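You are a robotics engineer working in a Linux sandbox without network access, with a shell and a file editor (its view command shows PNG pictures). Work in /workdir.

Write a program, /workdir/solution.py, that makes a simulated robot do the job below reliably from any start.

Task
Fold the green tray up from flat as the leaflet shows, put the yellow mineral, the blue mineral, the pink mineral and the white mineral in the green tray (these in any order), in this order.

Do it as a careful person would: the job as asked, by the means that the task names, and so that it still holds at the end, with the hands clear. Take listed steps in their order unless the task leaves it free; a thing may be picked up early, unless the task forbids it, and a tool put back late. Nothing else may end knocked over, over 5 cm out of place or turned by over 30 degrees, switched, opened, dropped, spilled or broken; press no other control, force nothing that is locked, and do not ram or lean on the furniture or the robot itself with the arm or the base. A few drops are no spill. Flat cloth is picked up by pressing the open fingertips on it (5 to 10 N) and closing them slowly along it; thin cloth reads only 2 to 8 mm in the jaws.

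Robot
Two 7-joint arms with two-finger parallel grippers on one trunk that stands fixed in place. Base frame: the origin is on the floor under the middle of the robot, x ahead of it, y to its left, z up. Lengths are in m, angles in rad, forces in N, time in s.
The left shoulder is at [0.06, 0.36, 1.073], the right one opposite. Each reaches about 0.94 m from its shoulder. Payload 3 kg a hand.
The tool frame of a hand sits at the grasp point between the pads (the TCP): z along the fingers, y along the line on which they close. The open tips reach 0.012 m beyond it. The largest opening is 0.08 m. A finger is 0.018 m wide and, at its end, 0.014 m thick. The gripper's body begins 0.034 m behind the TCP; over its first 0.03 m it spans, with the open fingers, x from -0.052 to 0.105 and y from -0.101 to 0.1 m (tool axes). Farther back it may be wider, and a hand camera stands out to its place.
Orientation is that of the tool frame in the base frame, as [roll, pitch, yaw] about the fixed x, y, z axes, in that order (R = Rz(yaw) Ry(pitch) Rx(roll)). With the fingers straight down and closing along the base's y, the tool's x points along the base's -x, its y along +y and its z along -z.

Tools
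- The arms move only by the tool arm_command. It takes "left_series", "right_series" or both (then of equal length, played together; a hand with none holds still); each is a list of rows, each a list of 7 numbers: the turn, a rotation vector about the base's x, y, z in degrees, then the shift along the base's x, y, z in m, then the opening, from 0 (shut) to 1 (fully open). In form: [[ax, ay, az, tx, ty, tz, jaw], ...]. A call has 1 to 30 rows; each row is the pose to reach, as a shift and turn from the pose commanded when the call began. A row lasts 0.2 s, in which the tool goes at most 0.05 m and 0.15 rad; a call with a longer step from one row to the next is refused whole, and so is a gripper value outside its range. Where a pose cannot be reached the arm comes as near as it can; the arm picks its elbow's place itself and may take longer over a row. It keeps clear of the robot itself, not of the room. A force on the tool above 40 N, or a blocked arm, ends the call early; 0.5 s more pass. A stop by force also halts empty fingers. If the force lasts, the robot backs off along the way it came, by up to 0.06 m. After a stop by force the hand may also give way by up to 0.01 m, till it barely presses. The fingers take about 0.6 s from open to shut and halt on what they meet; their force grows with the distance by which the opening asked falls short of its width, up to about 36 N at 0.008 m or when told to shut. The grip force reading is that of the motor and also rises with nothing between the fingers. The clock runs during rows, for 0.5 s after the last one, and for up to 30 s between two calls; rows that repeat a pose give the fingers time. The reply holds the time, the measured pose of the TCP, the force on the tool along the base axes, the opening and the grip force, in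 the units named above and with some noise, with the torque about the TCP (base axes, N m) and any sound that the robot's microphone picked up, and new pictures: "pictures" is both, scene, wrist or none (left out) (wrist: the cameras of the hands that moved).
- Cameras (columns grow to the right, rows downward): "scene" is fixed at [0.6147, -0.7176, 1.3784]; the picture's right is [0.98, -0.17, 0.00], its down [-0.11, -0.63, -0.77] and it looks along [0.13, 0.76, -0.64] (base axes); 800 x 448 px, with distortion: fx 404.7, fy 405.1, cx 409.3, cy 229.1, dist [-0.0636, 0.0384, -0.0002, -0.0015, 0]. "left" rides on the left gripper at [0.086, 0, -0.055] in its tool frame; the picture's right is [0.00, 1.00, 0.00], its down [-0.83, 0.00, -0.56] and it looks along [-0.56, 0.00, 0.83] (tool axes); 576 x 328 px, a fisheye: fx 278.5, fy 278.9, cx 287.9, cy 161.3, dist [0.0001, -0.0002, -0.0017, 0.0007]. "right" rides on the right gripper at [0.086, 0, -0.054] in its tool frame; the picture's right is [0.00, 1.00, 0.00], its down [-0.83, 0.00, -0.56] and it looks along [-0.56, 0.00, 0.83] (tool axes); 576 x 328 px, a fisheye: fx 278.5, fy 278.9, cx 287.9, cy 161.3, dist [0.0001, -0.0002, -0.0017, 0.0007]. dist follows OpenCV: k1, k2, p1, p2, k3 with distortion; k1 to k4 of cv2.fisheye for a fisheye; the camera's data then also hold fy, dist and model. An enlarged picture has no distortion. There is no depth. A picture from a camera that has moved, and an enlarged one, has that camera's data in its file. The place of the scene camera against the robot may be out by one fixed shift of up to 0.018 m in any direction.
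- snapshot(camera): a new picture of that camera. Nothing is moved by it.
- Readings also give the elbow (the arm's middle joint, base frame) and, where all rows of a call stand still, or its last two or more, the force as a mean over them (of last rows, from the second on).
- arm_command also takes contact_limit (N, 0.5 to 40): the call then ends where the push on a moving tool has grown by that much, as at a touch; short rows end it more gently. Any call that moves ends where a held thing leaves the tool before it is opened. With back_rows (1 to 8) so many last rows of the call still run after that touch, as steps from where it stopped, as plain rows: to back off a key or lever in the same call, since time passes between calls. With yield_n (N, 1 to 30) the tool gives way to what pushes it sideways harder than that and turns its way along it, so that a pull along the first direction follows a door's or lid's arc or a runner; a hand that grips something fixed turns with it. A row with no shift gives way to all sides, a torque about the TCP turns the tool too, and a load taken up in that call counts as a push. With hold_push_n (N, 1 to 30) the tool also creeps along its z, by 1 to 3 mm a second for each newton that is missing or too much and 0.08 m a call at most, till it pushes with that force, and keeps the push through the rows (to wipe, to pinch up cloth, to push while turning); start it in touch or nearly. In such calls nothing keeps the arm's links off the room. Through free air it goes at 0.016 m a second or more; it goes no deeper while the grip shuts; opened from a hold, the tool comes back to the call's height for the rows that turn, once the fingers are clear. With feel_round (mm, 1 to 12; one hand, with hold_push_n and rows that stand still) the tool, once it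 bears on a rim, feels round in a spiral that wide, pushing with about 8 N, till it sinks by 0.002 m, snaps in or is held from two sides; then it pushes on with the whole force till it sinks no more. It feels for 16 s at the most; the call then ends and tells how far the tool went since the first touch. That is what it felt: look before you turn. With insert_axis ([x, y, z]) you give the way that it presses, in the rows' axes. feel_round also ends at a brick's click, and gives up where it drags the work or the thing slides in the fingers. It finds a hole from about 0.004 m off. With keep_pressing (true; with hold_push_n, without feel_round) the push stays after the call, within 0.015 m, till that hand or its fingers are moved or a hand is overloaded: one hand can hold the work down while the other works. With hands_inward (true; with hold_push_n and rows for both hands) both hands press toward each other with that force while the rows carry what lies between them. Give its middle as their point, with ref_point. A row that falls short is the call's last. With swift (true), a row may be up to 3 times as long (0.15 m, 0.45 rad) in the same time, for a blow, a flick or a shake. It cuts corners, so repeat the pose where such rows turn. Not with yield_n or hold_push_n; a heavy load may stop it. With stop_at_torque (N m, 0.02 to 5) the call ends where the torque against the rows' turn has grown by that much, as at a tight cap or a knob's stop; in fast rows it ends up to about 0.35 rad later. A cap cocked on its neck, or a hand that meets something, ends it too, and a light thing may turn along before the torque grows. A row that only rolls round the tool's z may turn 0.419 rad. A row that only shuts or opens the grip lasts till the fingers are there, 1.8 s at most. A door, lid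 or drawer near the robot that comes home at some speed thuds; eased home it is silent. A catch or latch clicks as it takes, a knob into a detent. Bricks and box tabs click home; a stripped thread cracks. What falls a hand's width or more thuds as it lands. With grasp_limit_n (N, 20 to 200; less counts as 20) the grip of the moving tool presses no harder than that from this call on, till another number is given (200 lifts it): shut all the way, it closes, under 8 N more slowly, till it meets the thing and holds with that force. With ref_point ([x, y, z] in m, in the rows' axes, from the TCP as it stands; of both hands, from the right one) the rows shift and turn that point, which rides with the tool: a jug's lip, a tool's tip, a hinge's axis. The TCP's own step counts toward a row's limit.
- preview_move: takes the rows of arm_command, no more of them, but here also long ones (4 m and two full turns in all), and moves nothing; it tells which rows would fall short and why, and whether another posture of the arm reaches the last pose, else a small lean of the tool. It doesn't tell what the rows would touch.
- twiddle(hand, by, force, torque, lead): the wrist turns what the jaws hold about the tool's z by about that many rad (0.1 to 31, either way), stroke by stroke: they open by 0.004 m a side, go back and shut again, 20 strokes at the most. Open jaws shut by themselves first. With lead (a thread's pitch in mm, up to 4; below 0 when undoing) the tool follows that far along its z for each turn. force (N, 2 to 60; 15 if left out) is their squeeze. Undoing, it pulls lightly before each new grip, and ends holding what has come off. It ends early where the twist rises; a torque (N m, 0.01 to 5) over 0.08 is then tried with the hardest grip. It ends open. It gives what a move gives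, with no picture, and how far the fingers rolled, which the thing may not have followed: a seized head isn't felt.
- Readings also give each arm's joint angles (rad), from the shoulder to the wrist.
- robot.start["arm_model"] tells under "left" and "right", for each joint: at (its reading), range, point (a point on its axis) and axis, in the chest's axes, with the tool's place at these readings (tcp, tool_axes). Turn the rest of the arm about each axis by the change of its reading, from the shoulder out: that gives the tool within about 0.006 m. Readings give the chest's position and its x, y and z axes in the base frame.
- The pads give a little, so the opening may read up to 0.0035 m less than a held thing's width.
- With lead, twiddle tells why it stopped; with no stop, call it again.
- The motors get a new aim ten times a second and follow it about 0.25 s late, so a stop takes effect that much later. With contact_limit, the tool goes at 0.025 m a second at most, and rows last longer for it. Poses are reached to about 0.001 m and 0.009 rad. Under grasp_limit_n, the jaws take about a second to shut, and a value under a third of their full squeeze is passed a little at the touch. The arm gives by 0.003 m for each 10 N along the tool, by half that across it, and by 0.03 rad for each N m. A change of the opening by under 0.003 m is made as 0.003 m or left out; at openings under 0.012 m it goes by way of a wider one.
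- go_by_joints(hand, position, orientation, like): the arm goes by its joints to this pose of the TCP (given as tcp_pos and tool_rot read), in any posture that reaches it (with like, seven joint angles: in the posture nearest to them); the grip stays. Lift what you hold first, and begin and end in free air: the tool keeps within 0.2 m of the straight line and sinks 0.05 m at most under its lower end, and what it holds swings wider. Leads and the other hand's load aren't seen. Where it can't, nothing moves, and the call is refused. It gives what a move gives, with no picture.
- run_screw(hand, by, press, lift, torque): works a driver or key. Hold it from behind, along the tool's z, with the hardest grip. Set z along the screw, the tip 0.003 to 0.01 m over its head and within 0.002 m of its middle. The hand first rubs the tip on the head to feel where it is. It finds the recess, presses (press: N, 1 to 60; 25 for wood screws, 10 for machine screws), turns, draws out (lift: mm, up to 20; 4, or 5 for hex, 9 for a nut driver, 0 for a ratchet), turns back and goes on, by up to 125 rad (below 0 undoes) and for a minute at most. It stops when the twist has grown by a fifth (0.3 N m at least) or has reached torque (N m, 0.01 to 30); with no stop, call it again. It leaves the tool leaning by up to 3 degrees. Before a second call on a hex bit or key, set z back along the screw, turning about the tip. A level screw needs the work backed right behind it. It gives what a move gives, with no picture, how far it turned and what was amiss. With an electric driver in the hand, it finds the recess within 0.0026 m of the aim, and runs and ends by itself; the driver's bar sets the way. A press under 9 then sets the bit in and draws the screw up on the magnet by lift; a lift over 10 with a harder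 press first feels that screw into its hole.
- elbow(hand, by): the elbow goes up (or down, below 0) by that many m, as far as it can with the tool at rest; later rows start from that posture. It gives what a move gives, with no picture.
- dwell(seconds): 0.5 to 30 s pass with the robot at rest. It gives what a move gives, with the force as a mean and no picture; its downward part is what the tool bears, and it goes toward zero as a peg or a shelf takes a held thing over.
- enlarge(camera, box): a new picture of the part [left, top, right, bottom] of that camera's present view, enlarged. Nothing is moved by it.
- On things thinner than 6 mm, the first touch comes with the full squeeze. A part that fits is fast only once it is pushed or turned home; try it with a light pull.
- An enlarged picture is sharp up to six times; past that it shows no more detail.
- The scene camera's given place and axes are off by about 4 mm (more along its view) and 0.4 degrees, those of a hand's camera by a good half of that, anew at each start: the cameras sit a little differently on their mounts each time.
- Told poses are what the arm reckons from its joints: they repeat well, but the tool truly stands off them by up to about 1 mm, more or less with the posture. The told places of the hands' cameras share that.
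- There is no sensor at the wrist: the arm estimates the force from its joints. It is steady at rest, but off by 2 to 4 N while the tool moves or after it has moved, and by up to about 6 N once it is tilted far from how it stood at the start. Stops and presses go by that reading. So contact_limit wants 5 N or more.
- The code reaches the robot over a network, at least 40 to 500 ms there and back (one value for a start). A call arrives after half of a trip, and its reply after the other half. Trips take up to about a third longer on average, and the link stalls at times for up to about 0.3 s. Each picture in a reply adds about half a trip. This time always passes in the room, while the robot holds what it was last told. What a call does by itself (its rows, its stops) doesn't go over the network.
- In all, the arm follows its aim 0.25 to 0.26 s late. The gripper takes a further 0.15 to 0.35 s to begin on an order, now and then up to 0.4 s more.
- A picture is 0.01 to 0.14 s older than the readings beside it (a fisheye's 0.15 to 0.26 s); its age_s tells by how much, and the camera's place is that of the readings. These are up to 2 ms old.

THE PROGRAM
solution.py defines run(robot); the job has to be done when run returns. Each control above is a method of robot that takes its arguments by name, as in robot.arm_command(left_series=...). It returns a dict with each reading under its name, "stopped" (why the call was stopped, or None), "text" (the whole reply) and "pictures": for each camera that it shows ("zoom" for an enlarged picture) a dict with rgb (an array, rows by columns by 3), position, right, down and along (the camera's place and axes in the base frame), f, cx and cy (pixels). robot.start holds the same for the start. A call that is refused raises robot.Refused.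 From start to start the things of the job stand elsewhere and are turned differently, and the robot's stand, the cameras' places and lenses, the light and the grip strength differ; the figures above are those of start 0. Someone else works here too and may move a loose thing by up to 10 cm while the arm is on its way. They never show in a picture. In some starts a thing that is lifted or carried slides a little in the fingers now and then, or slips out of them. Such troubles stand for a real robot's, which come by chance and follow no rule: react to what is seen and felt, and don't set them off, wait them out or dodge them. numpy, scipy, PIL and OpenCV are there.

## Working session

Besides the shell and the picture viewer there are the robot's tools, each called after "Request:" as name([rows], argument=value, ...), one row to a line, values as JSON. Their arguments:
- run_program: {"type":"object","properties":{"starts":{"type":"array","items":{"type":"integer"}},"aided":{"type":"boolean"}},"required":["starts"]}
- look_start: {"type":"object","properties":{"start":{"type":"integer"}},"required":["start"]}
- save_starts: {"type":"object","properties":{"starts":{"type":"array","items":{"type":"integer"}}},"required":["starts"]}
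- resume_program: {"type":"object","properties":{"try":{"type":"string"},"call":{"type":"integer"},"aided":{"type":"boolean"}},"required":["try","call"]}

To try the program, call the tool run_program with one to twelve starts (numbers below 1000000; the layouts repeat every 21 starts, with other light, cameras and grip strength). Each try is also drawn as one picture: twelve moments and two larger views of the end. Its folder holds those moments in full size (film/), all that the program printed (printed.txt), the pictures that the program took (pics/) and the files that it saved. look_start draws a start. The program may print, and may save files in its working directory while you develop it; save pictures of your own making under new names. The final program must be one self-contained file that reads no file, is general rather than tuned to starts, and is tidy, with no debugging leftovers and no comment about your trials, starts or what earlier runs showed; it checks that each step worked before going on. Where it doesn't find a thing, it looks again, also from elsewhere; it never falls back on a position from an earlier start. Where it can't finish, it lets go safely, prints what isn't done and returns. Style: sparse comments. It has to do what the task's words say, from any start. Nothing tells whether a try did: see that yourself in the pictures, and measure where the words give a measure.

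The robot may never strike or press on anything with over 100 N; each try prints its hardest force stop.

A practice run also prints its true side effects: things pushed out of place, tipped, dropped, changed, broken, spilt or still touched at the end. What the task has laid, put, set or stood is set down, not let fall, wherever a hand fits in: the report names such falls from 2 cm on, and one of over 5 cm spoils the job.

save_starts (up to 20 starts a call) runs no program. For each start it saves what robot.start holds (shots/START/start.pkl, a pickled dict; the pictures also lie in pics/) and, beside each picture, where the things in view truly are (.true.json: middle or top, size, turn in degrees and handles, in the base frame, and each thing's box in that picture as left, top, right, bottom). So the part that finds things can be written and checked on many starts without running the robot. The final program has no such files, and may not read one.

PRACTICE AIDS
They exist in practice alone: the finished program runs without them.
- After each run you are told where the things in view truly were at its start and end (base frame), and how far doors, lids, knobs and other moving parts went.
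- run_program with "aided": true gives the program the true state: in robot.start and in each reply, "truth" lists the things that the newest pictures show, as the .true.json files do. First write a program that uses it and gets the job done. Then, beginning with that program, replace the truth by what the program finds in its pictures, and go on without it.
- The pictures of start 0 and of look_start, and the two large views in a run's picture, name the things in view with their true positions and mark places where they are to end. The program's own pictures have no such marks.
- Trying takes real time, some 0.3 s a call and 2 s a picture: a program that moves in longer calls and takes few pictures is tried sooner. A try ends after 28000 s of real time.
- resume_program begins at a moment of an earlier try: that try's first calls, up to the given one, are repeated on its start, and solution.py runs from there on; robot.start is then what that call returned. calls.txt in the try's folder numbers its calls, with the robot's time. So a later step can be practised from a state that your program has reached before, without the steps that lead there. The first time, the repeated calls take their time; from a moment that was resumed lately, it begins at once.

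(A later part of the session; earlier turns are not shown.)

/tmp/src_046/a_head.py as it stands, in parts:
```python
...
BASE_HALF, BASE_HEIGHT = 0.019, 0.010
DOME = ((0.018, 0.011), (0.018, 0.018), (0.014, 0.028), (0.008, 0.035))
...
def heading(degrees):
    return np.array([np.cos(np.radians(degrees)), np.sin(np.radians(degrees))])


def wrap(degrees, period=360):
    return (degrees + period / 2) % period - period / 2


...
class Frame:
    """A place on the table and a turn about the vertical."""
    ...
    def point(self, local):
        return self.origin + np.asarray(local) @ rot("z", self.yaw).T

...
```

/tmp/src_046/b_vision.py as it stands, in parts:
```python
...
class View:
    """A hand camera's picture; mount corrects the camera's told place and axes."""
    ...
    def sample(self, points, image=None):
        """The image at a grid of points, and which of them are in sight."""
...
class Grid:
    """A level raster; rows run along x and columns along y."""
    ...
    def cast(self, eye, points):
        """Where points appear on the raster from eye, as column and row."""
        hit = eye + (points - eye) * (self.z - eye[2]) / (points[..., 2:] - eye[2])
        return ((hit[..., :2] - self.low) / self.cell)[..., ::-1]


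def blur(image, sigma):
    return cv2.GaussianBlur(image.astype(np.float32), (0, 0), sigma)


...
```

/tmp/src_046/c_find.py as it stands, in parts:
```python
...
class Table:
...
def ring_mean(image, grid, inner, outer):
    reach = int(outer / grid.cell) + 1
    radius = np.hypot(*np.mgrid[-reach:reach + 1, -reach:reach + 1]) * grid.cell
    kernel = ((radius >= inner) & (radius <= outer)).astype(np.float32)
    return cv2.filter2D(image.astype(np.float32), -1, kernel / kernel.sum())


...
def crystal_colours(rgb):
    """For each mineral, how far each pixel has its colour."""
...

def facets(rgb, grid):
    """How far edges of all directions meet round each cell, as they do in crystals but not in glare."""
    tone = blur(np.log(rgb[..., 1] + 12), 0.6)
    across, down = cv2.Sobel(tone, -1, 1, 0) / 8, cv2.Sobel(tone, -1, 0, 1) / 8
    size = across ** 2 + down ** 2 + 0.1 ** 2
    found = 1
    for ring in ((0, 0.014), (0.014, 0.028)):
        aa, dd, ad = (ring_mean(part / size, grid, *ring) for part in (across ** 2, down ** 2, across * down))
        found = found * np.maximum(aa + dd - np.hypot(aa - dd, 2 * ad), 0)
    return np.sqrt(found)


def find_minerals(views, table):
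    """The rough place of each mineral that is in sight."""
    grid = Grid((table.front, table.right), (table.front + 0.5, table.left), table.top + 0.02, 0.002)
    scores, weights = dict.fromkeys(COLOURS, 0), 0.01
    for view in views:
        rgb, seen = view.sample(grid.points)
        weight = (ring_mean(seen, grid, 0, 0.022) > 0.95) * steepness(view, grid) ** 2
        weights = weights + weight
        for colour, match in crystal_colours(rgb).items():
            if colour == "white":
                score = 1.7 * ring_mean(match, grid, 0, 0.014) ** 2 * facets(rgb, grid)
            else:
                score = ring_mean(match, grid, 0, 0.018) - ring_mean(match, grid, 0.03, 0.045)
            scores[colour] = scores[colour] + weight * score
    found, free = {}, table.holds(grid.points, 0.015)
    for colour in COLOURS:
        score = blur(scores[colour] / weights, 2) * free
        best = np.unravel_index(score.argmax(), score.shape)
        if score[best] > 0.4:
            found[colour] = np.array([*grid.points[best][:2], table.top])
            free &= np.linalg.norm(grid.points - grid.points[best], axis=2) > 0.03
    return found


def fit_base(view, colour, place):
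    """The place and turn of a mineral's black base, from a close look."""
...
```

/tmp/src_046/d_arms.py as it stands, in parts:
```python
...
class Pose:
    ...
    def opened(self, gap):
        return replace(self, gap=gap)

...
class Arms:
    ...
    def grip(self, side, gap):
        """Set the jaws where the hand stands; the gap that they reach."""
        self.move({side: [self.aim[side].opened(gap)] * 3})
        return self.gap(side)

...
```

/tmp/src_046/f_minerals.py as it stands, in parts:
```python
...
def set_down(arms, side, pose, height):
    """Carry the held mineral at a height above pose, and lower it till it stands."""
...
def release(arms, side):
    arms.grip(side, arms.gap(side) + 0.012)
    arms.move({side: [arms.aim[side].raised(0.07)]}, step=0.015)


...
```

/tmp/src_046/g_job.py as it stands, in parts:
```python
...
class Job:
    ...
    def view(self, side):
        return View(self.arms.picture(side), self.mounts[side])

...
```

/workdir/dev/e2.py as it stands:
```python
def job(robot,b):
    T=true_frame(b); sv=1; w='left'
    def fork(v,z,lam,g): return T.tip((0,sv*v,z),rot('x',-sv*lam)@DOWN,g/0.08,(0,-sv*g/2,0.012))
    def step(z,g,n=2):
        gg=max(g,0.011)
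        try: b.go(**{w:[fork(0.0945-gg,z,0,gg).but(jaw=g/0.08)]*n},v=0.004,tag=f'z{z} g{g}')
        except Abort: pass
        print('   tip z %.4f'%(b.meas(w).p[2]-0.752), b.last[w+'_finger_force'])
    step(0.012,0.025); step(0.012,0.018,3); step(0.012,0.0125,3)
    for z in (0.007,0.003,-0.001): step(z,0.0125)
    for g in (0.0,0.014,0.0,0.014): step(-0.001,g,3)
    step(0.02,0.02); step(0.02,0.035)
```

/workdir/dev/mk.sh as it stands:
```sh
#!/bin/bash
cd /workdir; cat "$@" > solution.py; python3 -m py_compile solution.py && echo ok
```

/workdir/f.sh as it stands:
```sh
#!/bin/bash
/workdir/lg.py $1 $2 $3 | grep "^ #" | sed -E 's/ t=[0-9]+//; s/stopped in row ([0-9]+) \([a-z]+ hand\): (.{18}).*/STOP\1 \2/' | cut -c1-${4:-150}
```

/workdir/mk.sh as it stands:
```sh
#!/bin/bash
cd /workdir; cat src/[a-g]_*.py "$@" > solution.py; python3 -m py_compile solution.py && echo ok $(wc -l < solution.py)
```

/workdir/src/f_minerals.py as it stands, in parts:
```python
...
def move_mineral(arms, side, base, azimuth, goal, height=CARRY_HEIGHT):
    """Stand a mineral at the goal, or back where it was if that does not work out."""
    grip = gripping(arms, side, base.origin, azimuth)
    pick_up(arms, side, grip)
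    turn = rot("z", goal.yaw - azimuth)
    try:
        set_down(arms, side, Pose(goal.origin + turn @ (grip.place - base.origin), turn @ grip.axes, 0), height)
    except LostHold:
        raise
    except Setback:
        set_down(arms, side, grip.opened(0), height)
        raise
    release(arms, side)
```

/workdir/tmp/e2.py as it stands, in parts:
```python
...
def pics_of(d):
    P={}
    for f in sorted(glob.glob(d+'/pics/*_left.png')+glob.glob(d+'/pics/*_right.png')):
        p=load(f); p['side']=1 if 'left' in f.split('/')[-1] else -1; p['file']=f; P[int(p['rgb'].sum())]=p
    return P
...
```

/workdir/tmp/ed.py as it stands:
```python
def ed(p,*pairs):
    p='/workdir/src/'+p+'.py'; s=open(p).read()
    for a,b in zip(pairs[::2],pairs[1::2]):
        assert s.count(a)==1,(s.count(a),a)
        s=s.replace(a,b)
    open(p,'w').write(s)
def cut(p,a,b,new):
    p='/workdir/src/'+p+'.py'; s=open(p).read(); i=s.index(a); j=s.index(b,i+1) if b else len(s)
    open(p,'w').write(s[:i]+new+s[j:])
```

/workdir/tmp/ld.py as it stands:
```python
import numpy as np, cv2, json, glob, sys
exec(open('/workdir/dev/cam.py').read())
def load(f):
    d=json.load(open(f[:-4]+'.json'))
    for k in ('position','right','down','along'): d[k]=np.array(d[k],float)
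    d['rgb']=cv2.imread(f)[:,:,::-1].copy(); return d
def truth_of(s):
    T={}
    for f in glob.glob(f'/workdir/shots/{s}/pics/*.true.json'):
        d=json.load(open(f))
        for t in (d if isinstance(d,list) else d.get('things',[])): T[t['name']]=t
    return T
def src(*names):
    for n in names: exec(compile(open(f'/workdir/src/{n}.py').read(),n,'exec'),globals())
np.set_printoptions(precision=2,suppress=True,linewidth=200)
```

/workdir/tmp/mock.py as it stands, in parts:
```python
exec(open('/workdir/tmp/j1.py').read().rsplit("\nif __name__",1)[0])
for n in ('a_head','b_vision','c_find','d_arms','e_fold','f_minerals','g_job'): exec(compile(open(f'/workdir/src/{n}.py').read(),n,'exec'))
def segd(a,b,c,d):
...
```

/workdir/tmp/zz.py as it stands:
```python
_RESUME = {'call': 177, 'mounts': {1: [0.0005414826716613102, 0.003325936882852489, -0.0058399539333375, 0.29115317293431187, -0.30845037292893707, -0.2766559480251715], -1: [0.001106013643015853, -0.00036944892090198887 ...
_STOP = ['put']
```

```bash
cd /workdir && ./lg.py 047 && cat res.py && cat tmp/e3.py && cat tmp/e2.py | head -50
```

```text
== 047_start11
 > 0.614,-0.038,-0 V4 F=84 B=85 LF=92/93 LB=91/90 RF=91/92 RB=89/89 Lo=35/35 Lt=10/9
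roll left end in #179 [#197 lost] [#199 40N] > 0.588,-0.008,-34 V4 LF=80/87 Lo=53/51 Lt=52/57 Li=60/54
set tray square on table #206 > 0.611,-0.039,0 V4
roll left end in #217 [#231 40N] > 0.611,-0.047,0 V4 LF=25/93 LB=23/90 Lo=46/41 Lt=35/69 Li=12/21
roll left end in #237 [#251 40N] > 0.613,-0.054,-0 V4 LF=110/92 LB=112/85 Lt=40/70
roll left end in #257 [#271 40N] > 0.614,-0.058,-0 V4 LF=110/91 LB=113/83 Lt=40/70
roll left end in #279
#!/usr/bin/env python3
# res.py RUN CALL [stopstep...] : build a dev program that resumes after the look ending at CALL
import sys,glob,pickle,os,numpy as np
d=glob.glob('/workdir/runs/'+sys.argv[1]+'*')[0]
L=[l for l in pickle.load(open(d+'/dump.pkl','rb'))[1] if l['call']==int(sys.argv[2])][0]
o,y,f=L['expected']
R=dict(call=L['call'],mounts={k:v.tolist() for k,v in L['mounts'].items()},table=[float(v) for v in L['table']],expected=(o.tolist(),float(y),f.tolist()),clicks=L.get('clicks',{}))
extra=open('/workdir/tmp/extra.py').read() if os.path.exists('/workdir/tmp/extra.py') else ''
open('/workdir/tmp/zz.py','w').write(f'_RESUME = {R!r}\n_STOP = {sys.argv[3:]!r}\n'+extra)
os.system('sh /workdir/mk.sh src/z_debug.py tmp/zz.py'); print(d.split('/')[-1])
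exec(open('/workdir/tmp/e2.py').read().rsplit("\nif __name__",1)[0])
d='runs/044_start16'; M=next(looks('044'))['mounts']
out=[]
for n,c,p in (('277_left','yellow',(0.718,0.234)),('290_left','blue',(0.816,0.25)),('301_right','pink',(0.718,-0.393)),('313_right','white',(0.791,-0.348))):
    v=View(load(f'{d}/pics/{n}.png'),M[1 if 'left' in n else -1]); p=np.array([*p,0.7405])
    g=Grid(p[:2]-0.045,p[:2]+0.045,0.7505,0.0003); im=v.sample(g.points)[0]
    im=(255*(im/255)**0.6).astype(np.uint8)[...,::-1].copy(); b=fit_base(v,c,p); print(b)
    q=g.cast(v.eye,b.point([(-.019,-.019,.01),(.019,-.019,.01),(.019,.019,.01),(-.019,.019,.01)]))
    for k in q: cv2.circle(im,tuple(int(x) for x in k),3,(0,255,0),-1)
    out.append(im[:300,:300])
cv2.imwrite('tmp/m1.png',np.hstack(out))
exec(open('/workdir/tmp/ld.py').read()); src('a_head','b_vision','c_find')
import pickle
def pics_of(d):
    P={}
    for f in sorted(glob.glob(d+'/pics/*_left.png')+glob.glob(d+'/pics/*_right.png')):
        p=load(f); p['side']=1 if 'left' in f.split('/')[-1] else -1; p['file']=f; P[int(p['rgb'].sum())]=p
    return P
FOLD=['front wall','back wall','left front ear','left back ear','right front ear','right back ear','left outer wall','left wall top','left inner wall','right outer wall','right wall top','right inner wall']
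def looks(run):
    d=glob.glob('/workdir/runs/'+run+'*')[0]; P=pics_of(d)
    for l in pickle.load(open(d+'/dump.pkl','rb'))[1]:
        l['views']=[View(P[s],l['mounts'][P[s]['side']]) for s in l['sums']]; l['exp']=Tray(*l['expected']); l['tab']=Table(*l['table'])
        T=l['last']
        if 'tray' in T: l['true']=Tray(np.array([*T['tray']['centre'][:2],l['table'][0]]),wrap(T['tray']['yaw']+90,180),np.array([T[n]['now'] if n in T else 0 for n in FOLD],float))
        yield l
def overlay(T,views,minerals=(),f='tmp/m1.png',k=2):
    grid=around(T); maps=green_maps(views,grid,minerals)
    a=[np.dstack([T.draw(grid,e)*255,g*255,g*255])*(0.35+0.65*(s>0))[...,None] for e,g,s in maps]
    b=[v.sample(grid.points)[0][...,::-1] for v in views]
    im=np.vstack([np.hstack([x[65:185,35:215] for x in y]) for y in (a,b)]).astype(np.uint8)
    cv2.imwrite(f,cv2.resize(im,None,fx=k,fy=k,interpolation=cv2.INTER_NEAREST))
if __name__=='__main__':
    l=[l for l in looks(sys.argv[1]) if l['call']==int(sys.argv[2])][0]
    print(l['true']); overlay(l['true'],l['views'])
```

```bash
cd /workdir && ./res.py 047 217 put
```

```text
ok 1325
047_start11
```

Request:
resume_program(try="047_start11", call=217, aided=true)

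```text
start 11: the program ran to its end; ended at 836 s after 79 calls; force stops 1, the hardest at 41 N; side effects: none; picture: runs/049_start11/film.png
truly, at the start (base frame, m): green tray middle [0.728, -0.083, 0.741], turned -68.0 degrees; yellow mineral middle [0.592, 0.172, 0.758], turned -103.0 degrees; green tray inside top [0.732, -0.082, 0.743], turned -68.0 degrees; blue mineral middle [0.635, 0.266, 0.759], turned -121.0 degrees; pink mineral middle [0.61, -0.329, 0.759], turned -108.0 degrees; white mineral middle [0.909, -0.311, 0.759], turned -48.0 degrees; green tray right front ear middle [0.695, -0.223, 0.741], turned to 0.0 degrees (shut 90.0, open 0.0); green tray left inner wall middle [0.663, 0.075, 0.741], turned to 0.0 degrees (shut 90.0, open 0.0); green tray front wall middle [0.649, -0.116, 0.741], turned to 0.0 degrees (shut 90.0, open 0.0); green tray left wall top middle [0.673, 0.051, 0.741], turned to 0.0 degrees (shut 90.0, open 0.0); green tray left outer wall middle [0.684, 0.025, 0.741], turned to 0.0 degrees (shut 90.0, open 0.0); green tray right outer wall middle [0.773, -0.192, 0.741], turned to 0.0 degrees (shut 90.0, open 0.0); green tray right wall top middle [0.784, -0.217, 0.741], turned to 0.0 degrees (shut 90.0, open 0.0); green tray left front ear middle [0.606, -0.007, 0.741], turned to 0.0 degrees (shut 90.0, open 0.0); green tray left back ear middle [0.762, 0.057, 0.741], turned to 0.0 degrees (shut 90.0, open 0.0); green tray right inner wall middle [0.794, -0.242, 0.741], turned to 0.0 degrees (shut 90.0, open 0.0)
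truly, at the end (base frame, m): green tray middle [0.615, -0.038, 0.741], turned -90.0 degrees; yellow mineral middle [0.712, 0.229, 0.758], turned -89.0 degrees; green tray inside top [0.619, -0.038, 0.743], turned -90.0 degrees; blue mineral middle [0.709, 0.314, 0.759], turned -89.0 degrees; pink mineral middle [0.714, -0.357, 0.759], turned -90.0 degrees; white mineral middle [0.8, -0.331, 0.759], turned -87.0 degrees; green tray right wall top middle [0.615, -0.129, 0.79], turned to 90.2 degrees (shut 90.0, open 0.0); green tray left wall top middle [0.616, 0.052, 0.79], turned to 83.6 degrees (shut 90.0, open 0.0); green tray right outer wall middle [0.615, -0.132, 0.766], turned to 89.4 degrees (shut 90.0, open 0.0); green tray right inner wall middle [0.615, -0.125, 0.766], turned to 88.9 degrees (shut 90.0, open 0.0); green tray left outer wall middle [0.616, 0.055, 0.766], turned to 89.4 degrees (shut 90.0, open 0.0); green tray left inner wall middle [0.616, 0.048, 0.767], turned to 95.5 degrees (shut 90.0, open 0.0); green tray front wall middle [0.554, -0.038, 0.766], turned to 89.4 degrees (shut 90.0, open 0.0); green tray back wall middle [0.677, -0.039, 0.766], turned to 89.4 degrees (shut 90.0, open 0.0)
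truly, parts that move: green tray right front ear turns from 90 (shut) to 0 (open) degrees: 0 at the start, 0 to 91.6 on the way, 89.5 at the end; green tray left inner wall turns from 90 (shut) to 0 (open) degrees: 0 at the start, 0 to 125.3 on the way, 95.5 at the end; green tray front wall turns from 90 (shut) to 0 (open) degrees: 0 at the start, 0 to 92.3 on the way, 89.4 at the end; green tray left wall top turns from 90 (shut) to 0 (open) degrees: 0 at the start, 0 to 99 on the way, 83.6 at the end; green tray left outer wall turns from 90 (shut) to 0 (open) degrees: 0 at the start, 0 to 91.2 on the way, 89.4 at the end; green tray right outer wall turns from 90 (shut) to 0 (open) degrees: 0 at the start, 0 to 90.6 on the way, 89.4 at the end; green tray right wall top turns from 90 (shut) to 0 (open) degrees: 0 at the start, 0 to 99.7 on the way, 90.2 at the end; green tray left front ear turns from 90 (shut) to 0 (open) degrees: 0 at the start, 0 to 101 on the way, 89.5 at the end
Not done: debug stop.
```

```bash
cd /workdir && ./lg.py 049 && ./f.sh 049 217 265 170
```

```text
== 049_start11
 > 0.611,-0.039,0 V4 F=84 B=85 LF=81/87 LB=28/87 RF=91/91 RB=89/88 Lo=55/51 Lt=48/57 Li=60/54
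roll left end in #219 [#232 lost] [#239 click, click] > 0.615,-0.041,-0 V4 LB=110/90 Lo=86/89 Lt=89/84 Li=90/95
crease right end #247 > 0.614,-0.042,-0 V4 LB=110/90 Ro=28/31 Rt=8/-0
roll right end in #263 [#279 lost] [#284 click, click] > 0.616,-0.038,-0 V4 LB=110/90 Ro=87/89 Rt=88/90 Ri=90/89
put yellow in tray #296
 #218 L13 z=218.7 F=2,-0,1 g=79.7 R13 z=217.6 F=-2,-1,1 g=79.7 | - - 87 87 91 88 51 57 54 0 1 1 @0.611,-0.040,0 t0 
 #219 L14 z=302.4 F=0,0,1 g=79.7 R14 z=303.3 F=-1,-1,2 g=79.7 | - - 87 87 91 88 51 57 54 0 1 1 @0.611,-0.040,0 t0 
 #220 L13 z=115.5 F=1,-1,1 g=79.7 R13 z=132.9 F=-2,-2,2 g=68.7 | 85 85 87 87 91 88 51 57 54 0 - - @0.611,-0.040,0 t0 
 #221 R3 z=63.8 F=-1,-1,2 g=68.7 | 85 85 87 87 91 88 51 57 54 0 - - @0.611,-0.040,0 t0 
 #222 R11 z=11.5 F=-0,-2,3 g=68.7 | 85 85 - 87 91 88 51 57 54 0 1 - @0.611,-0.040,0 t0 
 #223 R4 z=3.1 F=-1,-3,15 g=68.9 | 85 85 - 87 91 88 51 57 54 0 1 - @0.611,-0.040,0 t0 
 #224 L15 z=45.6 F=0,-2,1 g=79.7 (R 16) | 85 85 87 87 91 88 51 57 54 0 - - @0.611,-0.040,0 t0 
 #225 L5 z=51.4 F=1,3,-0 g=80.1 (R 15) | 85 85 90 90 91 88 90 57 54 0 - - @0.611,-0.040,0 t0 
 #226 L2 z=47.5 F=2,1,0 g=60.2 (R 16) | 85 85 93 90 91 88 88 57 54 0 - - @0.611,-0.041,0 t0 
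 #227 L2 z=41.1 F=1,0,1 g=42.3 (R 16) | 84 85 93 90 91 88 88 57 54 0 - - @0.611,-0.041,0 t0 
 #228 R10 z=133.1 F=-0,1,3 g=68.7 | 85 85 91 90 91 88 63 61 57 - 1 - @0.612,-0.056,0 t0 
 #229 L5 z=41.3 F=-0,-5,16 g=37.9 | 88 88 98 96 91 88 72 37 86 - 1 - @0.612,-0.054,0 t0 
 #230 L4 z=39.4 F=-1,-9,24 g=34.8 | 91 91 101 99 91 88 79 21 107 - 1 - @0.612,-0.052,0 t0 
 #231 L4 z=36.1 F=2,-10,23 g=30.1 | 92 85 99 90 91 88 85 7 125 - 1 - @0.614,-0.047,0 t0 
 #232 L5 z=15.0 F=1,-1,1 g=24.1 | 86 85 89 89 91 88 88 53 107 - 1 - @0.613,-0.040,0 t0 STOP3 the held thing lef
 #233 L4 z=12.2 F=3,-2,1 g=16.3 | 86 85 90 90 91 88 89 59 111 - 1 - @0.613,-0.040,0 t0 
 #234 L3 z=11.7 F=2,-3,-1 g=9.2 | 86 85 90 90 91 88 90 65 114 - 1 - @0.613,-0.039,0 t0 
 #235 L3 z=11.9 F=1,-1,-0 g=10.9 | 86 85 90 90 91 88 90 65 113 - 1 - @0.614,-0.040,0 t0 
 #236 L4 z=7.5 F=2,1,8 g=12.1 | 86 85 90 90 91 88 90 70 108 - 1 - @0.614,-0.040,0 t0 
 #237 L3 z=7.6 F=-0,1,10 g=9.2 | 86 85 90 90 91 88 90 69 111 - 1 - @0.614,-0.041,0 t0 
 #238 L4 z=7.5 F=-3,3,19 g=9.2 | 86 85 90 90 91 88 90 69 111 - 1 - @0.614,-0.041,0 t0 
 #239 L3 z=6.1 F=-1,1,13 g=13.3 | 87 87 90 90 91 88 91 84 96 - 1 - @0.614,-0.041,0 t0 heard: click, click
 #240 L4 z=6.1 F=2,-0,4 g=13.3 | 88 88 90 90 91 88 90 84 96 - 1 - @0.614,-0.041,0 t0 
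 #241 L3 z=6.1 F=2,-1,4 g=9.4 | 88 88 90 90 90 88 90 84 96 - 1 - @0.614,-0.041,0 t0 
 #242 L4 z=6.0 F=-2,1,14 g=9.4 | 88 88 90 90 90 88 90 84 96 - 1 - @0.613,-0.041,0 t0 
 #243 L3 z=5.9 F=-3,1,14 g=13.3 | 88 88 90 90 90 88 91 85 95 - 1 - @0.614,-0.041,0 t0 
 #244 L8 z=20.6 F=0,-0,-0 g=18.4 | 88 88 90 90 90 88 89 84 95 - 1 - @0.614,-0.041,0 t0 
 #245 L5 z=80.4 F=1,-2,0 g=35.4 | 88 88 90 90 90 88 89 84 95 - 1 - @0.614,-0.041,0 t0 
 #246 L13 z=217.8 F=1,-0,-0 g=80.1 R13 z=218.3 F=-3,0,1 g=79.6 | - - 90 90 90 88 89 84 95 0 1 1 @0.614,-0.041,0 t0 
 #247 L14 z=303.4 F=0,-0,0 g=80.1 R14 z=303.4 F=-0,1,0 g=79.6 | - - 90 90 90 88 89 84 95 0 1 1 @0.614,-0.041,0 t0 
 #248 L13 z=127.8 F=1,0,0 g=31.6 R13 z=110.8 F=-1,1,0 g=0.0 | 88 - 90 90 90 - 89 84 95 0 1 1 @0.614,-0.041,0 t0 
 #249 L3 z=57.5 F=0,-1,-1 g=31.6 | 88 88 90 90 90 - 89 84 95 - 1 1 @0.614,-0.041,0 t0 
 #250 L6 z=27.5 F=-0,1,-0 g=31.6 | 88 88 90 90 90 - 89 84 95 - 1 1 @0.614,-0.041,0 t0 
 #251 L3 z=27.7 F=-0,1,-0 g=2.7 | 88 88 90 90 90 - 89 84 96 - 1 1 @0.613,-0.042,0 t1 
 #252 L5 z=62.6 F=1,-3,0 g=2.7 R5 z=41.5 F=-1,0,1 g=0.0 | 88 - 90 90 90 - 89 84 96 0 1 1 @0.613,-0.042,0 t1 
 #253 R5 z=16.8 F=-0,-1,2 g=0.0 | 88 - 90 - 90 88 89 84 96 0 1 1 @0.613,-0.042,0 t1 
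 #254 L7 z=27.7 F=0,2,7 g=2.7 R7 z=32.4 F=1,-3,5 g=0.0 | 88 - 90 - 90 88 89 84 96 19 11 10 @0.614,-0.041,0 t1 
 #255 (L 8) R9 z=79.7 F=-1,-3,1 g=0.0 | 88 - 90 - 90 88 89 84 96 70 8 6 @0.614,-0.041,0 t1 
 #256 dwell (L 8) | 88 - 90 - 90 88 89 84 96 71 6 6 @0.614,-0.041,0 t1 
 #257 (L 7) R13 z=108.4 F=-1,-1,0 g=0.0 | 88 88 90 90 90 - 89 84 96 - 0 0 @0.614,-0.042,0 t1 
 #258 L3 z=27.9 F=1,-1,3 g=31.8 | 88 88 90 90 90 - 89 84 96 - 0 0 @0.614,-0.042,0 t0 
 #259 L4 z=97.2 F=2,-1,1 g=31.8 | 88 - 90 90 90 - 89 84 96 31 0 0 @0.614,-0.042,0 t0 
 #260 L6 z=218.5 F=1,-0,-1 g=79.9 R6 z=219.4 F=-0,-2,2 g=80.1 | - - 90 90 90 88 89 84 96 31 0 0 @0.614,-0.042,0 t0 
 #261 L14 z=303.3 F=0,-2,-0 g=79.9 R14 z=302.4 F=1,1,2 g=80.1 | - - 90 90 90 88 89 84 96 31 0 0 @0.614,-0.042,0 t0 
 #262 go_by | - - 90 90 90 88 89 84 96 31 0 0 @0.614,-0.042,0 t0 
 #263 go_by | - - 90 90 90 88 89 84 96 31 0 0 @0.614,-0.042,0 t0 
 #264 L13 z=133.1 F=0,-0,0 g=68.9 R13 z=94.9 F=-0,1,4 g=39.9 | 88 88 90 90 - - 89 84 96 31 0 0 @0.614,-0.042,0 t0 
 #265 L3 z=63.6 F=2,-2,0 g=68.9 | 88 88 90 90 - - 89 84 96 31 0 0 @0.614,-0.042,0 t0 
```

View /workdir/runs/049_start11/film.png

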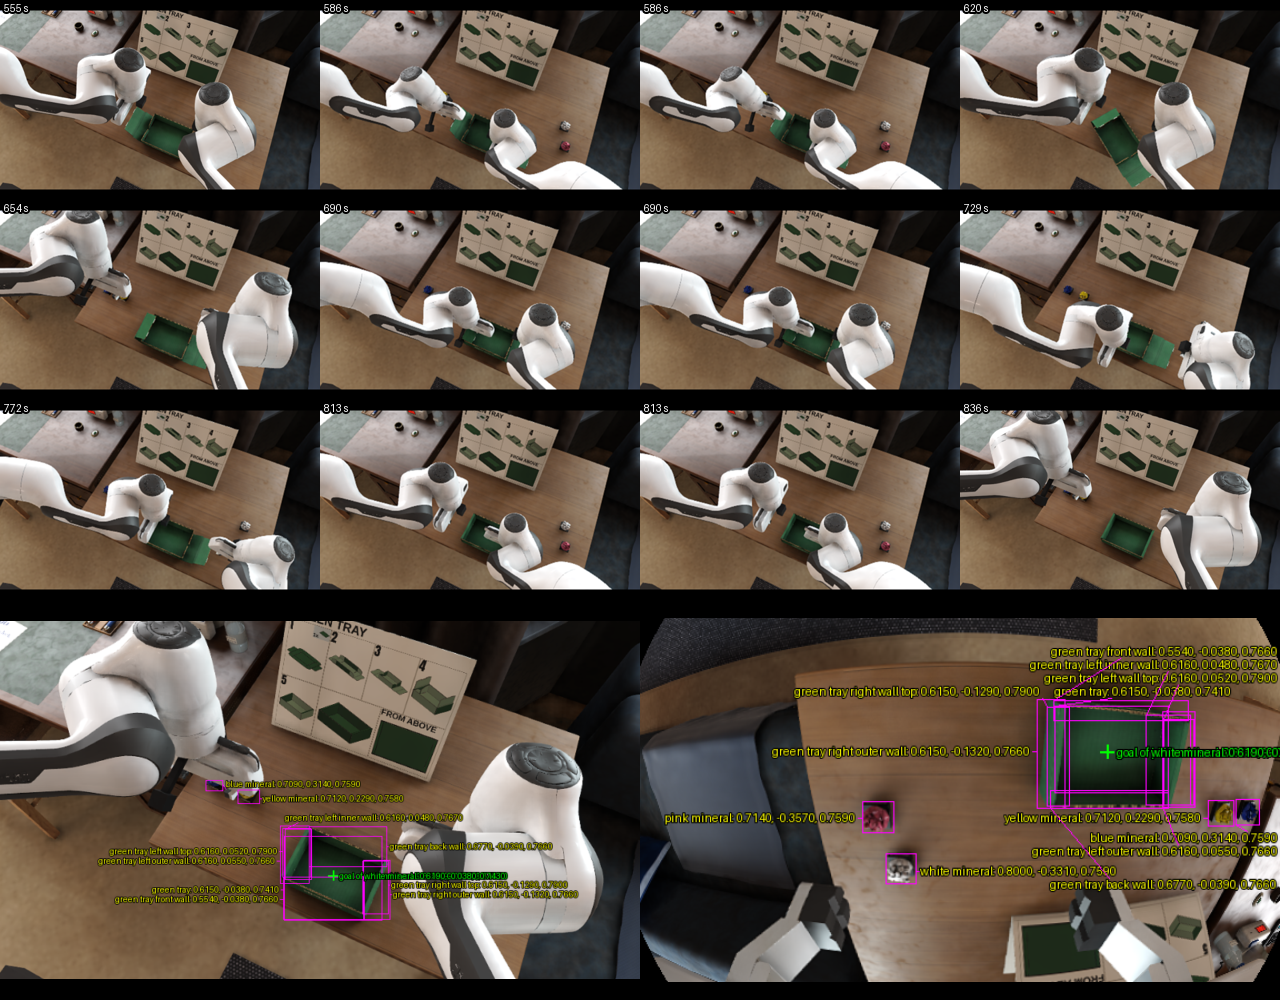

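```bash
cd /workdir && cat > tmp/e4.py <<'E'
exec(open('/workdir/tmp/e2.py').read().rsplit("\nif __name__",1)[0])
def aims(pattern):
    out=[]
    for d in sorted(glob.glob('/workdir/runs/'+pattern)):
        try: D=pickle.load(open(d+'/dump.pkl','rb'))
        except Exception: continue
        if len(D)<4 or not D[3]: continue
        cache=d+'/aims.pkl'
        if os.path.exists(cache): out+=pickle.load(open(cache,'rb')); continue
        P=pics_of(d); A=[]
        for a in D[3]:
            if a['truth'] and a['sum'] in P: a['pic']=P[a['sum']]; A.append(a)
        pickle.dump(A,open(cache,'wb')); out+=A
    return out
import os
def sheet(A,fit,f='tmp/m1.png',cols=8):
    out=[]
    for a in A:
        v=View(a['pic'],a['mount']); p=np.array([*a['truth']['centre'][:2],a['table'][0]])
        g=Grid(p[:2]-0.04,p[:2]+0.04,p[2]+0.01,0.0004); im=v.sample(g.points)[0]
        im=(255*(im/255)**0.5).astype(np.uint8)[...,::-1].copy()
        for b,c in ((Frame(p,a['truth']['yaw']),(0,255,0)),)+(((fit(a),(0,0,255)),) if fit else ()):
            q=g.cast(v.eye,b.point([(-.019,-.019,.01),(.019,-.019,.01),(.019,.019,.01),(-.019,.019,.01)]))
            for k in q: cv2.circle(im,tuple(int(x) for x in k),2,c,-1)
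        out.append(im[:200,:200])
    while len(out)%cols: out.append(out[0]*0)
    cv2.imwrite(f,np.vstack([np.hstack(out[i:i+cols]) for i in range(0,len(out),cols)]))
def run_fit(a):
    v=View(a['pic'],a['mount']); s=find_minerals([v],Table(*a['table']))[a['colour']]
    return fit_base(v,a['colour'],s)
if __name__=='__main__':
    A=aims('04[6-9]*'); print(len(A)); A.sort(key=lambda a:a['colour']); sheet(A,run_fit)
E
python3 tmp/e4.py
```

```text
31
```

View /workdir/tmp/m1.png

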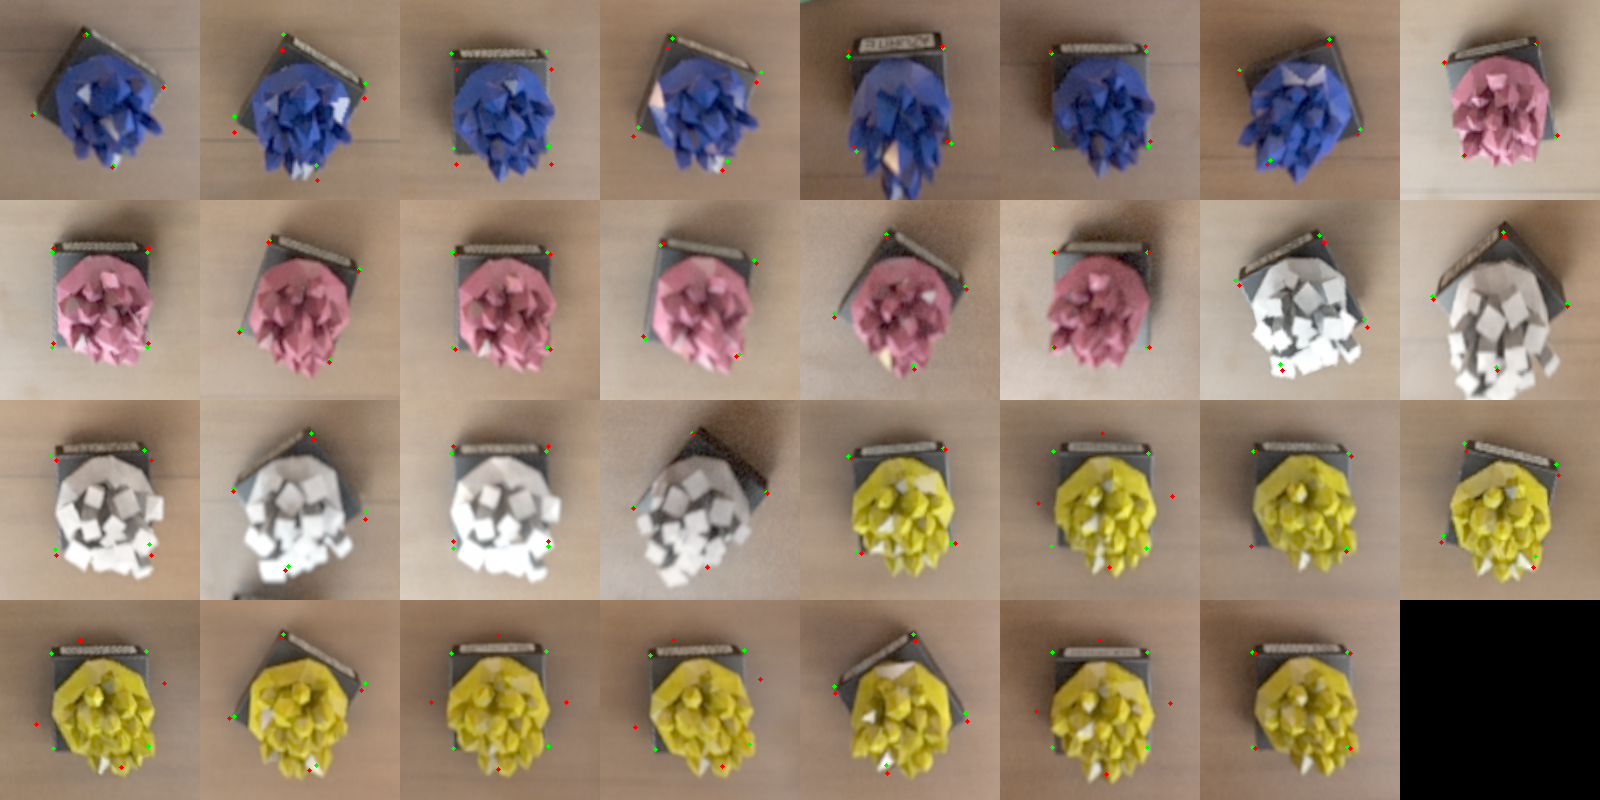

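```bash
cd /workdir && cat > tmp/e5.py <<'E'
exec(open('/workdir/tmp/e4.py').read().rsplit("\nif __name__",1)[0])
def slopes(image, floor):
    across, down = cv2.Sobel(image, -1, 1, 0) / 8, cv2.Sobel(image, -1, 0, 1) / 8
    return np.dstack([across, down]) / np.sqrt(across ** 2 + down ** 2 + floor ** 2)[..., None]
def lines(image, floor):
    a,d=np.moveaxis(slopes(image,floor),-1,0)
    return np.dstack([a*a-d*d,2*a*d])
def fit2(view, colour, place, floor=0.04, wc=1, top=1, signed=0.5, dm=0.2, ch=0):
    wide, near = (Grid(place[:2] - reach, place[:2] + reach, place[2] + BASE_HEIGHT, 0.0007) for reach in (0.07, 0.05))
    rgb, seen = view.sample(wide.points)
    def outline(points):
        canvas = np.zeros(near.points.shape[:2], np.float32)
        hull = cv2.convexHull(np.round(near.cast(view.eye, points) * 16).astype(np.int32))
        return cv2.fillConvexPoly(canvas, hull, 1, shift=4)
    dome = outline(place + [(*heading(a) * radius, z) for a in range(0, 360, 15) for radius, z in DOME])
    crystals = cv2.matchTemplate(crystal_colours(rgb)[colour], blur(dome, 2) - blur(dome, 6), cv2.TM_CCORR)
    crystals = crystals / np.maximum(blur(dome, 2) - blur(dome, 6), 0).sum()
    tone=blur(np.log(rgb[...,0]+8),0.7)
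    L=(lines(tone,floor)*seen[...,None]).astype(np.float32); S=(slopes(tone,floor)*seen[...,None]).astype(np.float32)
    box = np.array(list(product((-BASE_HALF, BASE_HALF), (-BASE_HALF, BASE_HALF), (0, BASE_HEIGHT))))
    found = []
    free=(blur(dome, 1.5) < dm)[...,None]
    for yaw in range(-45, 45, 3):
        c=Frame(place, yaw).point(box)
        base = blur(outline(c),0.8); t=blur(outline(c[1::2]),0.8)
        score=cv2.matchTemplate(L,((lines(base,0.15)+top*lines(t,0.15))/(1+top)*free).astype(np.float32),cv2.TM_CCORR)/120
        score+=signed*cv2.matchTemplate(S,(-slopes(base,0.15)*free).astype(np.float32),cv2.TM_CCORR)/120+wc*crystals
        shift = wide.low + np.array(np.unravel_index(score.argmax(), score.shape)) * wide.cell - near.low
        found.append((score.max(), Frame(place + [*shift, 0], yaw)))
    b=max(found, key=lambda pair: pair[0]); o=max(s for s,f in found if abs(wrap(f.yaw-b[1].yaw,90))>14)
    return b[1],b[0],o
def prep(pattern):
    A=aims(pattern)
    for a in A:
        a['v']=View(a['pic'],a['mount']); a['s']=find_minerals([a['v']],Table(*a['table']))[a['colour']]
    return A
def test(A,**k):
    E=[]
    for a in A:
        b,s,o=fit2(a['v'],a['colour'],a['s'],**k); E.append((np.linalg.norm((b.origin-a['truth']['centre'])[:2])*1e3,abs(wrap(b.yaw-a['truth']['yaw'],90)),s,s-o))
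    E=np.array(E); print(k,'pos mean %.1f max %.1f yaw mean %.1f max %.0f  score min %.2f margin min %.2f med %.2f'%(E[:,0].mean(),E[:,0].max(),E[:,1].mean(),E[:,1].max(),E[:,2].min(),E[:,3].min(),np.median(E[:,3])),flush=True); return E
if __name__=='__main__':
    A=prep('04[6-9]*')
    for k in ({},dict(top=0),dict(signed=0),dict(signed=1),dict(floor=0.02),dict(floor=0.08),dict(wc=2),dict(wc=0.5),dict(dm=0.5),dict(top=0,signed=0)): test(A,**k)
E
time python3 tmp/e5.py
```

```text
{} pos mean 2.1 max 4.0 yaw mean 1.2 max 6  score min 2.98 margin min 0.06 med 0.66
{'top': 0} pos mean 2.3 max 6.8 yaw mean 1.9 max 15  score min 3.08 margin min 0.10 med 0.68
{'signed': 0} pos mean 1.2 max 2.4 yaw mean 0.8 max 3  score min 1.81 margin min 0.46 med 0.85
{'signed': 1} pos mean 2.4 max 6.8 yaw mean 2.2 max 15  score min 4.14 margin min 0.07 med 0.69
{'floor': 0.02} pos mean 2.5 max 7.5 yaw mean 1.9 max 15  score min 3.26 margin min 0.03 med 0.44
{'floor': 0.08} pos mean 2.0 max 4.0 yaw mean 1.3 max 5  score min 2.37 margin min 0.19 med 0.72
{'wc': 2} pos mean 1.9 max 4.0 yaw mean 1.4 max 6  score min 3.14 margin min 0.10 med 0.79
{'wc': 0.5} pos mean 2.3 max 7.5 yaw mean 1.5 max 15  score min 2.75 margin min 0.14 med 0.59
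{'dm': 0.5} pos mean 2.1 max 4.1 yaw mean 1.5 max 9  score min 2.98 margin min 0.07 med 0.54
{'top': 0, 'signed': 0} pos mean 1.3 max 2.8 yaw mean 0.6 max 2  score min 1.98 margin min 0.28 med 0.93
real	1m1.714s
user	1m1.095s
sys	0m0.659s
```

```bash
cd /workdir && cat > tmp/e6.py <<'E'
exec(open('/workdir/tmp/e5.py').read().rsplit("\nif __name__",1)[0])
A=prep('04[6-9]*')
for k in (dict(floor=0.02),dict(floor=0.07),dict(wc=2),dict(wc=0.5),dict(dm=0.5),dict(top=0.5),dict(top=2)): test(A,signed=0,**k)
E
time python3 tmp/e6.py
```

```text
{'signed': 0, 'floor': 0.02} pos mean 1.3 max 3.1 yaw mean 0.7 max 3  score min 1.92 margin min 0.35 med 0.82
{'signed': 0, 'floor': 0.07} pos mean 1.2 max 2.4 yaw mean 0.7 max 3  score min 1.61 margin min 0.33 med 0.78
{'signed': 0, 'wc': 2} pos mean 1.2 max 2.6 yaw mean 0.8 max 3  score min 2.05 margin min 0.35 med 0.93
{'signed': 0, 'wc': 0.5} pos mean 1.2 max 3.1 yaw mean 0.8 max 3  score min 1.69 margin min 0.42 med 0.78
{'signed': 0, 'dm': 0.5} pos mean 1.2 max 2.4 yaw mean 0.8 max 3  score min 1.87 margin min 0.35 med 0.82
{'signed': 0, 'top': 0.5} pos mean 1.2 max 2.4 yaw mean 0.6 max 2  score min 1.95 margin min 0.45 med 0.89
{'signed': 0, 'top': 2} pos mean 1.3 max 4.2 yaw mean 0.7 max 3  score min 1.78 margin min 0.44 med 0.82
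real	0m39.321s
user	0m39.056s
sys	0m0.484s
```

```bash
cd /workdir && cat > tmp/p.py <<'E'
exec(open('tmp/ed.py').read())
cut('c_find','def facets(','def find_minerals(','''def edges(tone, floor):
    """Each cell's edge strength, and the cosine and sine of twice the edge's direction."""
    across, down = cv2.Sobel(tone, -1, 1, 0) / 8, cv2.Sobel(tone, -1, 0, 1) / 8
    parts = np.dstack([across ** 2 + down ** 2, across ** 2 - down ** 2, 2 * across * down])
    return parts / (parts[..., :1] + floor ** 2)


def facets(rgb, grid):
    """How far edges of all directions meet round each cell, as they do in crystals but not in glare."""
    field, found = edges(blur(np.log(rgb[..., 1] + 12), 0.6), 0.1), 1
    for ring in ((0, 0.014), (0.014, 0.028)):
        strength, cos, sin = np.moveaxis(ring_mean(field, grid, *ring), -1, 0)
        found = found * np.maximum(strength - np.hypot(cos, sin), 0)
    return np.sqrt(found)


''')
s=open('src/c_find.py').read()
a=s.index("    crystals = cv2.matchTemplate(crystal_colours"); b=s.index("        shift = wide.low + np.array(np.unravel_index(score.argmax(), score.shape)) * wide.cell - near.low\n        found.append((score.max(), Frame")
s=s[:a]+'''    patch = blur(dome, 2) - blur(dome, 6)
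    crystals = cv2.matchTemplate(crystal_colours(rgb)[colour], patch / np.maximum(patch, 0).sum(), cv2.TM_CCORR)
    lines = edges(blur(np.log(rgb[..., 0] + 8), 0.7), 0.04)[..., 1:] * seen[..., None]
    bare = blur(dome, 1.5)[..., None] < 0.2
    box = np.array(list(product((-BASE_HALF, BASE_HALF), (-BASE_HALF, BASE_HALF), (0, BASE_HEIGHT))))
    found = []
    for yaw in range(-45, 45, 3):
        corners = Frame(place, yaw).point(box)
        model = sum(edges(blur(outline(points), 0.8), 0.15)[..., 1:] for points in (corners, corners[1::2]))
        score = cv2.matchTemplate(lines, model * bare, cv2.TM_CCORR) / 240 + crystals
'''+s[b:]
open('src/c_find.py','w').write(s)
ed('f_minerals','''        set_down(arms, side, grip.opened(0), height)
        raise
''','''        set_down(arms, side, grip.opened(0), height)
        release(arms, side)
        raise
''')
E
cat tmp/ed.py; python3 tmp/p.py && cat > tmp/e6.py <<'E'
exec(open('/workdir/tmp/e5.py').read().rsplit("\nif __name__",1)[0])
import sys
A=prep(sys.argv[1])
fit2=lambda v,c,s:(fit_base(v,c,s),0,0)
print(len(A)); test(A)
E
python3 tmp/e6.py '04[6-9]*' && sh mk.sh src/z_debug.py
```

```text
def ed(p,*pairs):
    p='/workdir/src/'+p+'.py'; s=open(p).read()
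    for a,b in zip(pairs[::2],pairs[1::2]):
        assert s.count(a)==1,(s.count(a),a)
        s=s.replace(a,b)
    open(p,'w').write(s)
def cut(p,a,b,new):
    p='/workdir/src/'+p+'.py'; s=open(p).read(); i=s.index(a); j=s.index(b,i+1) if b else len(s)
    open(p,'w').write(s[:i]+new+s[j:])
31
{} pos mean 1.2 max 2.4 yaw mean 0.8 max 3  score min 0.00 margin min 0.00 med 0.00
ok 1327
```

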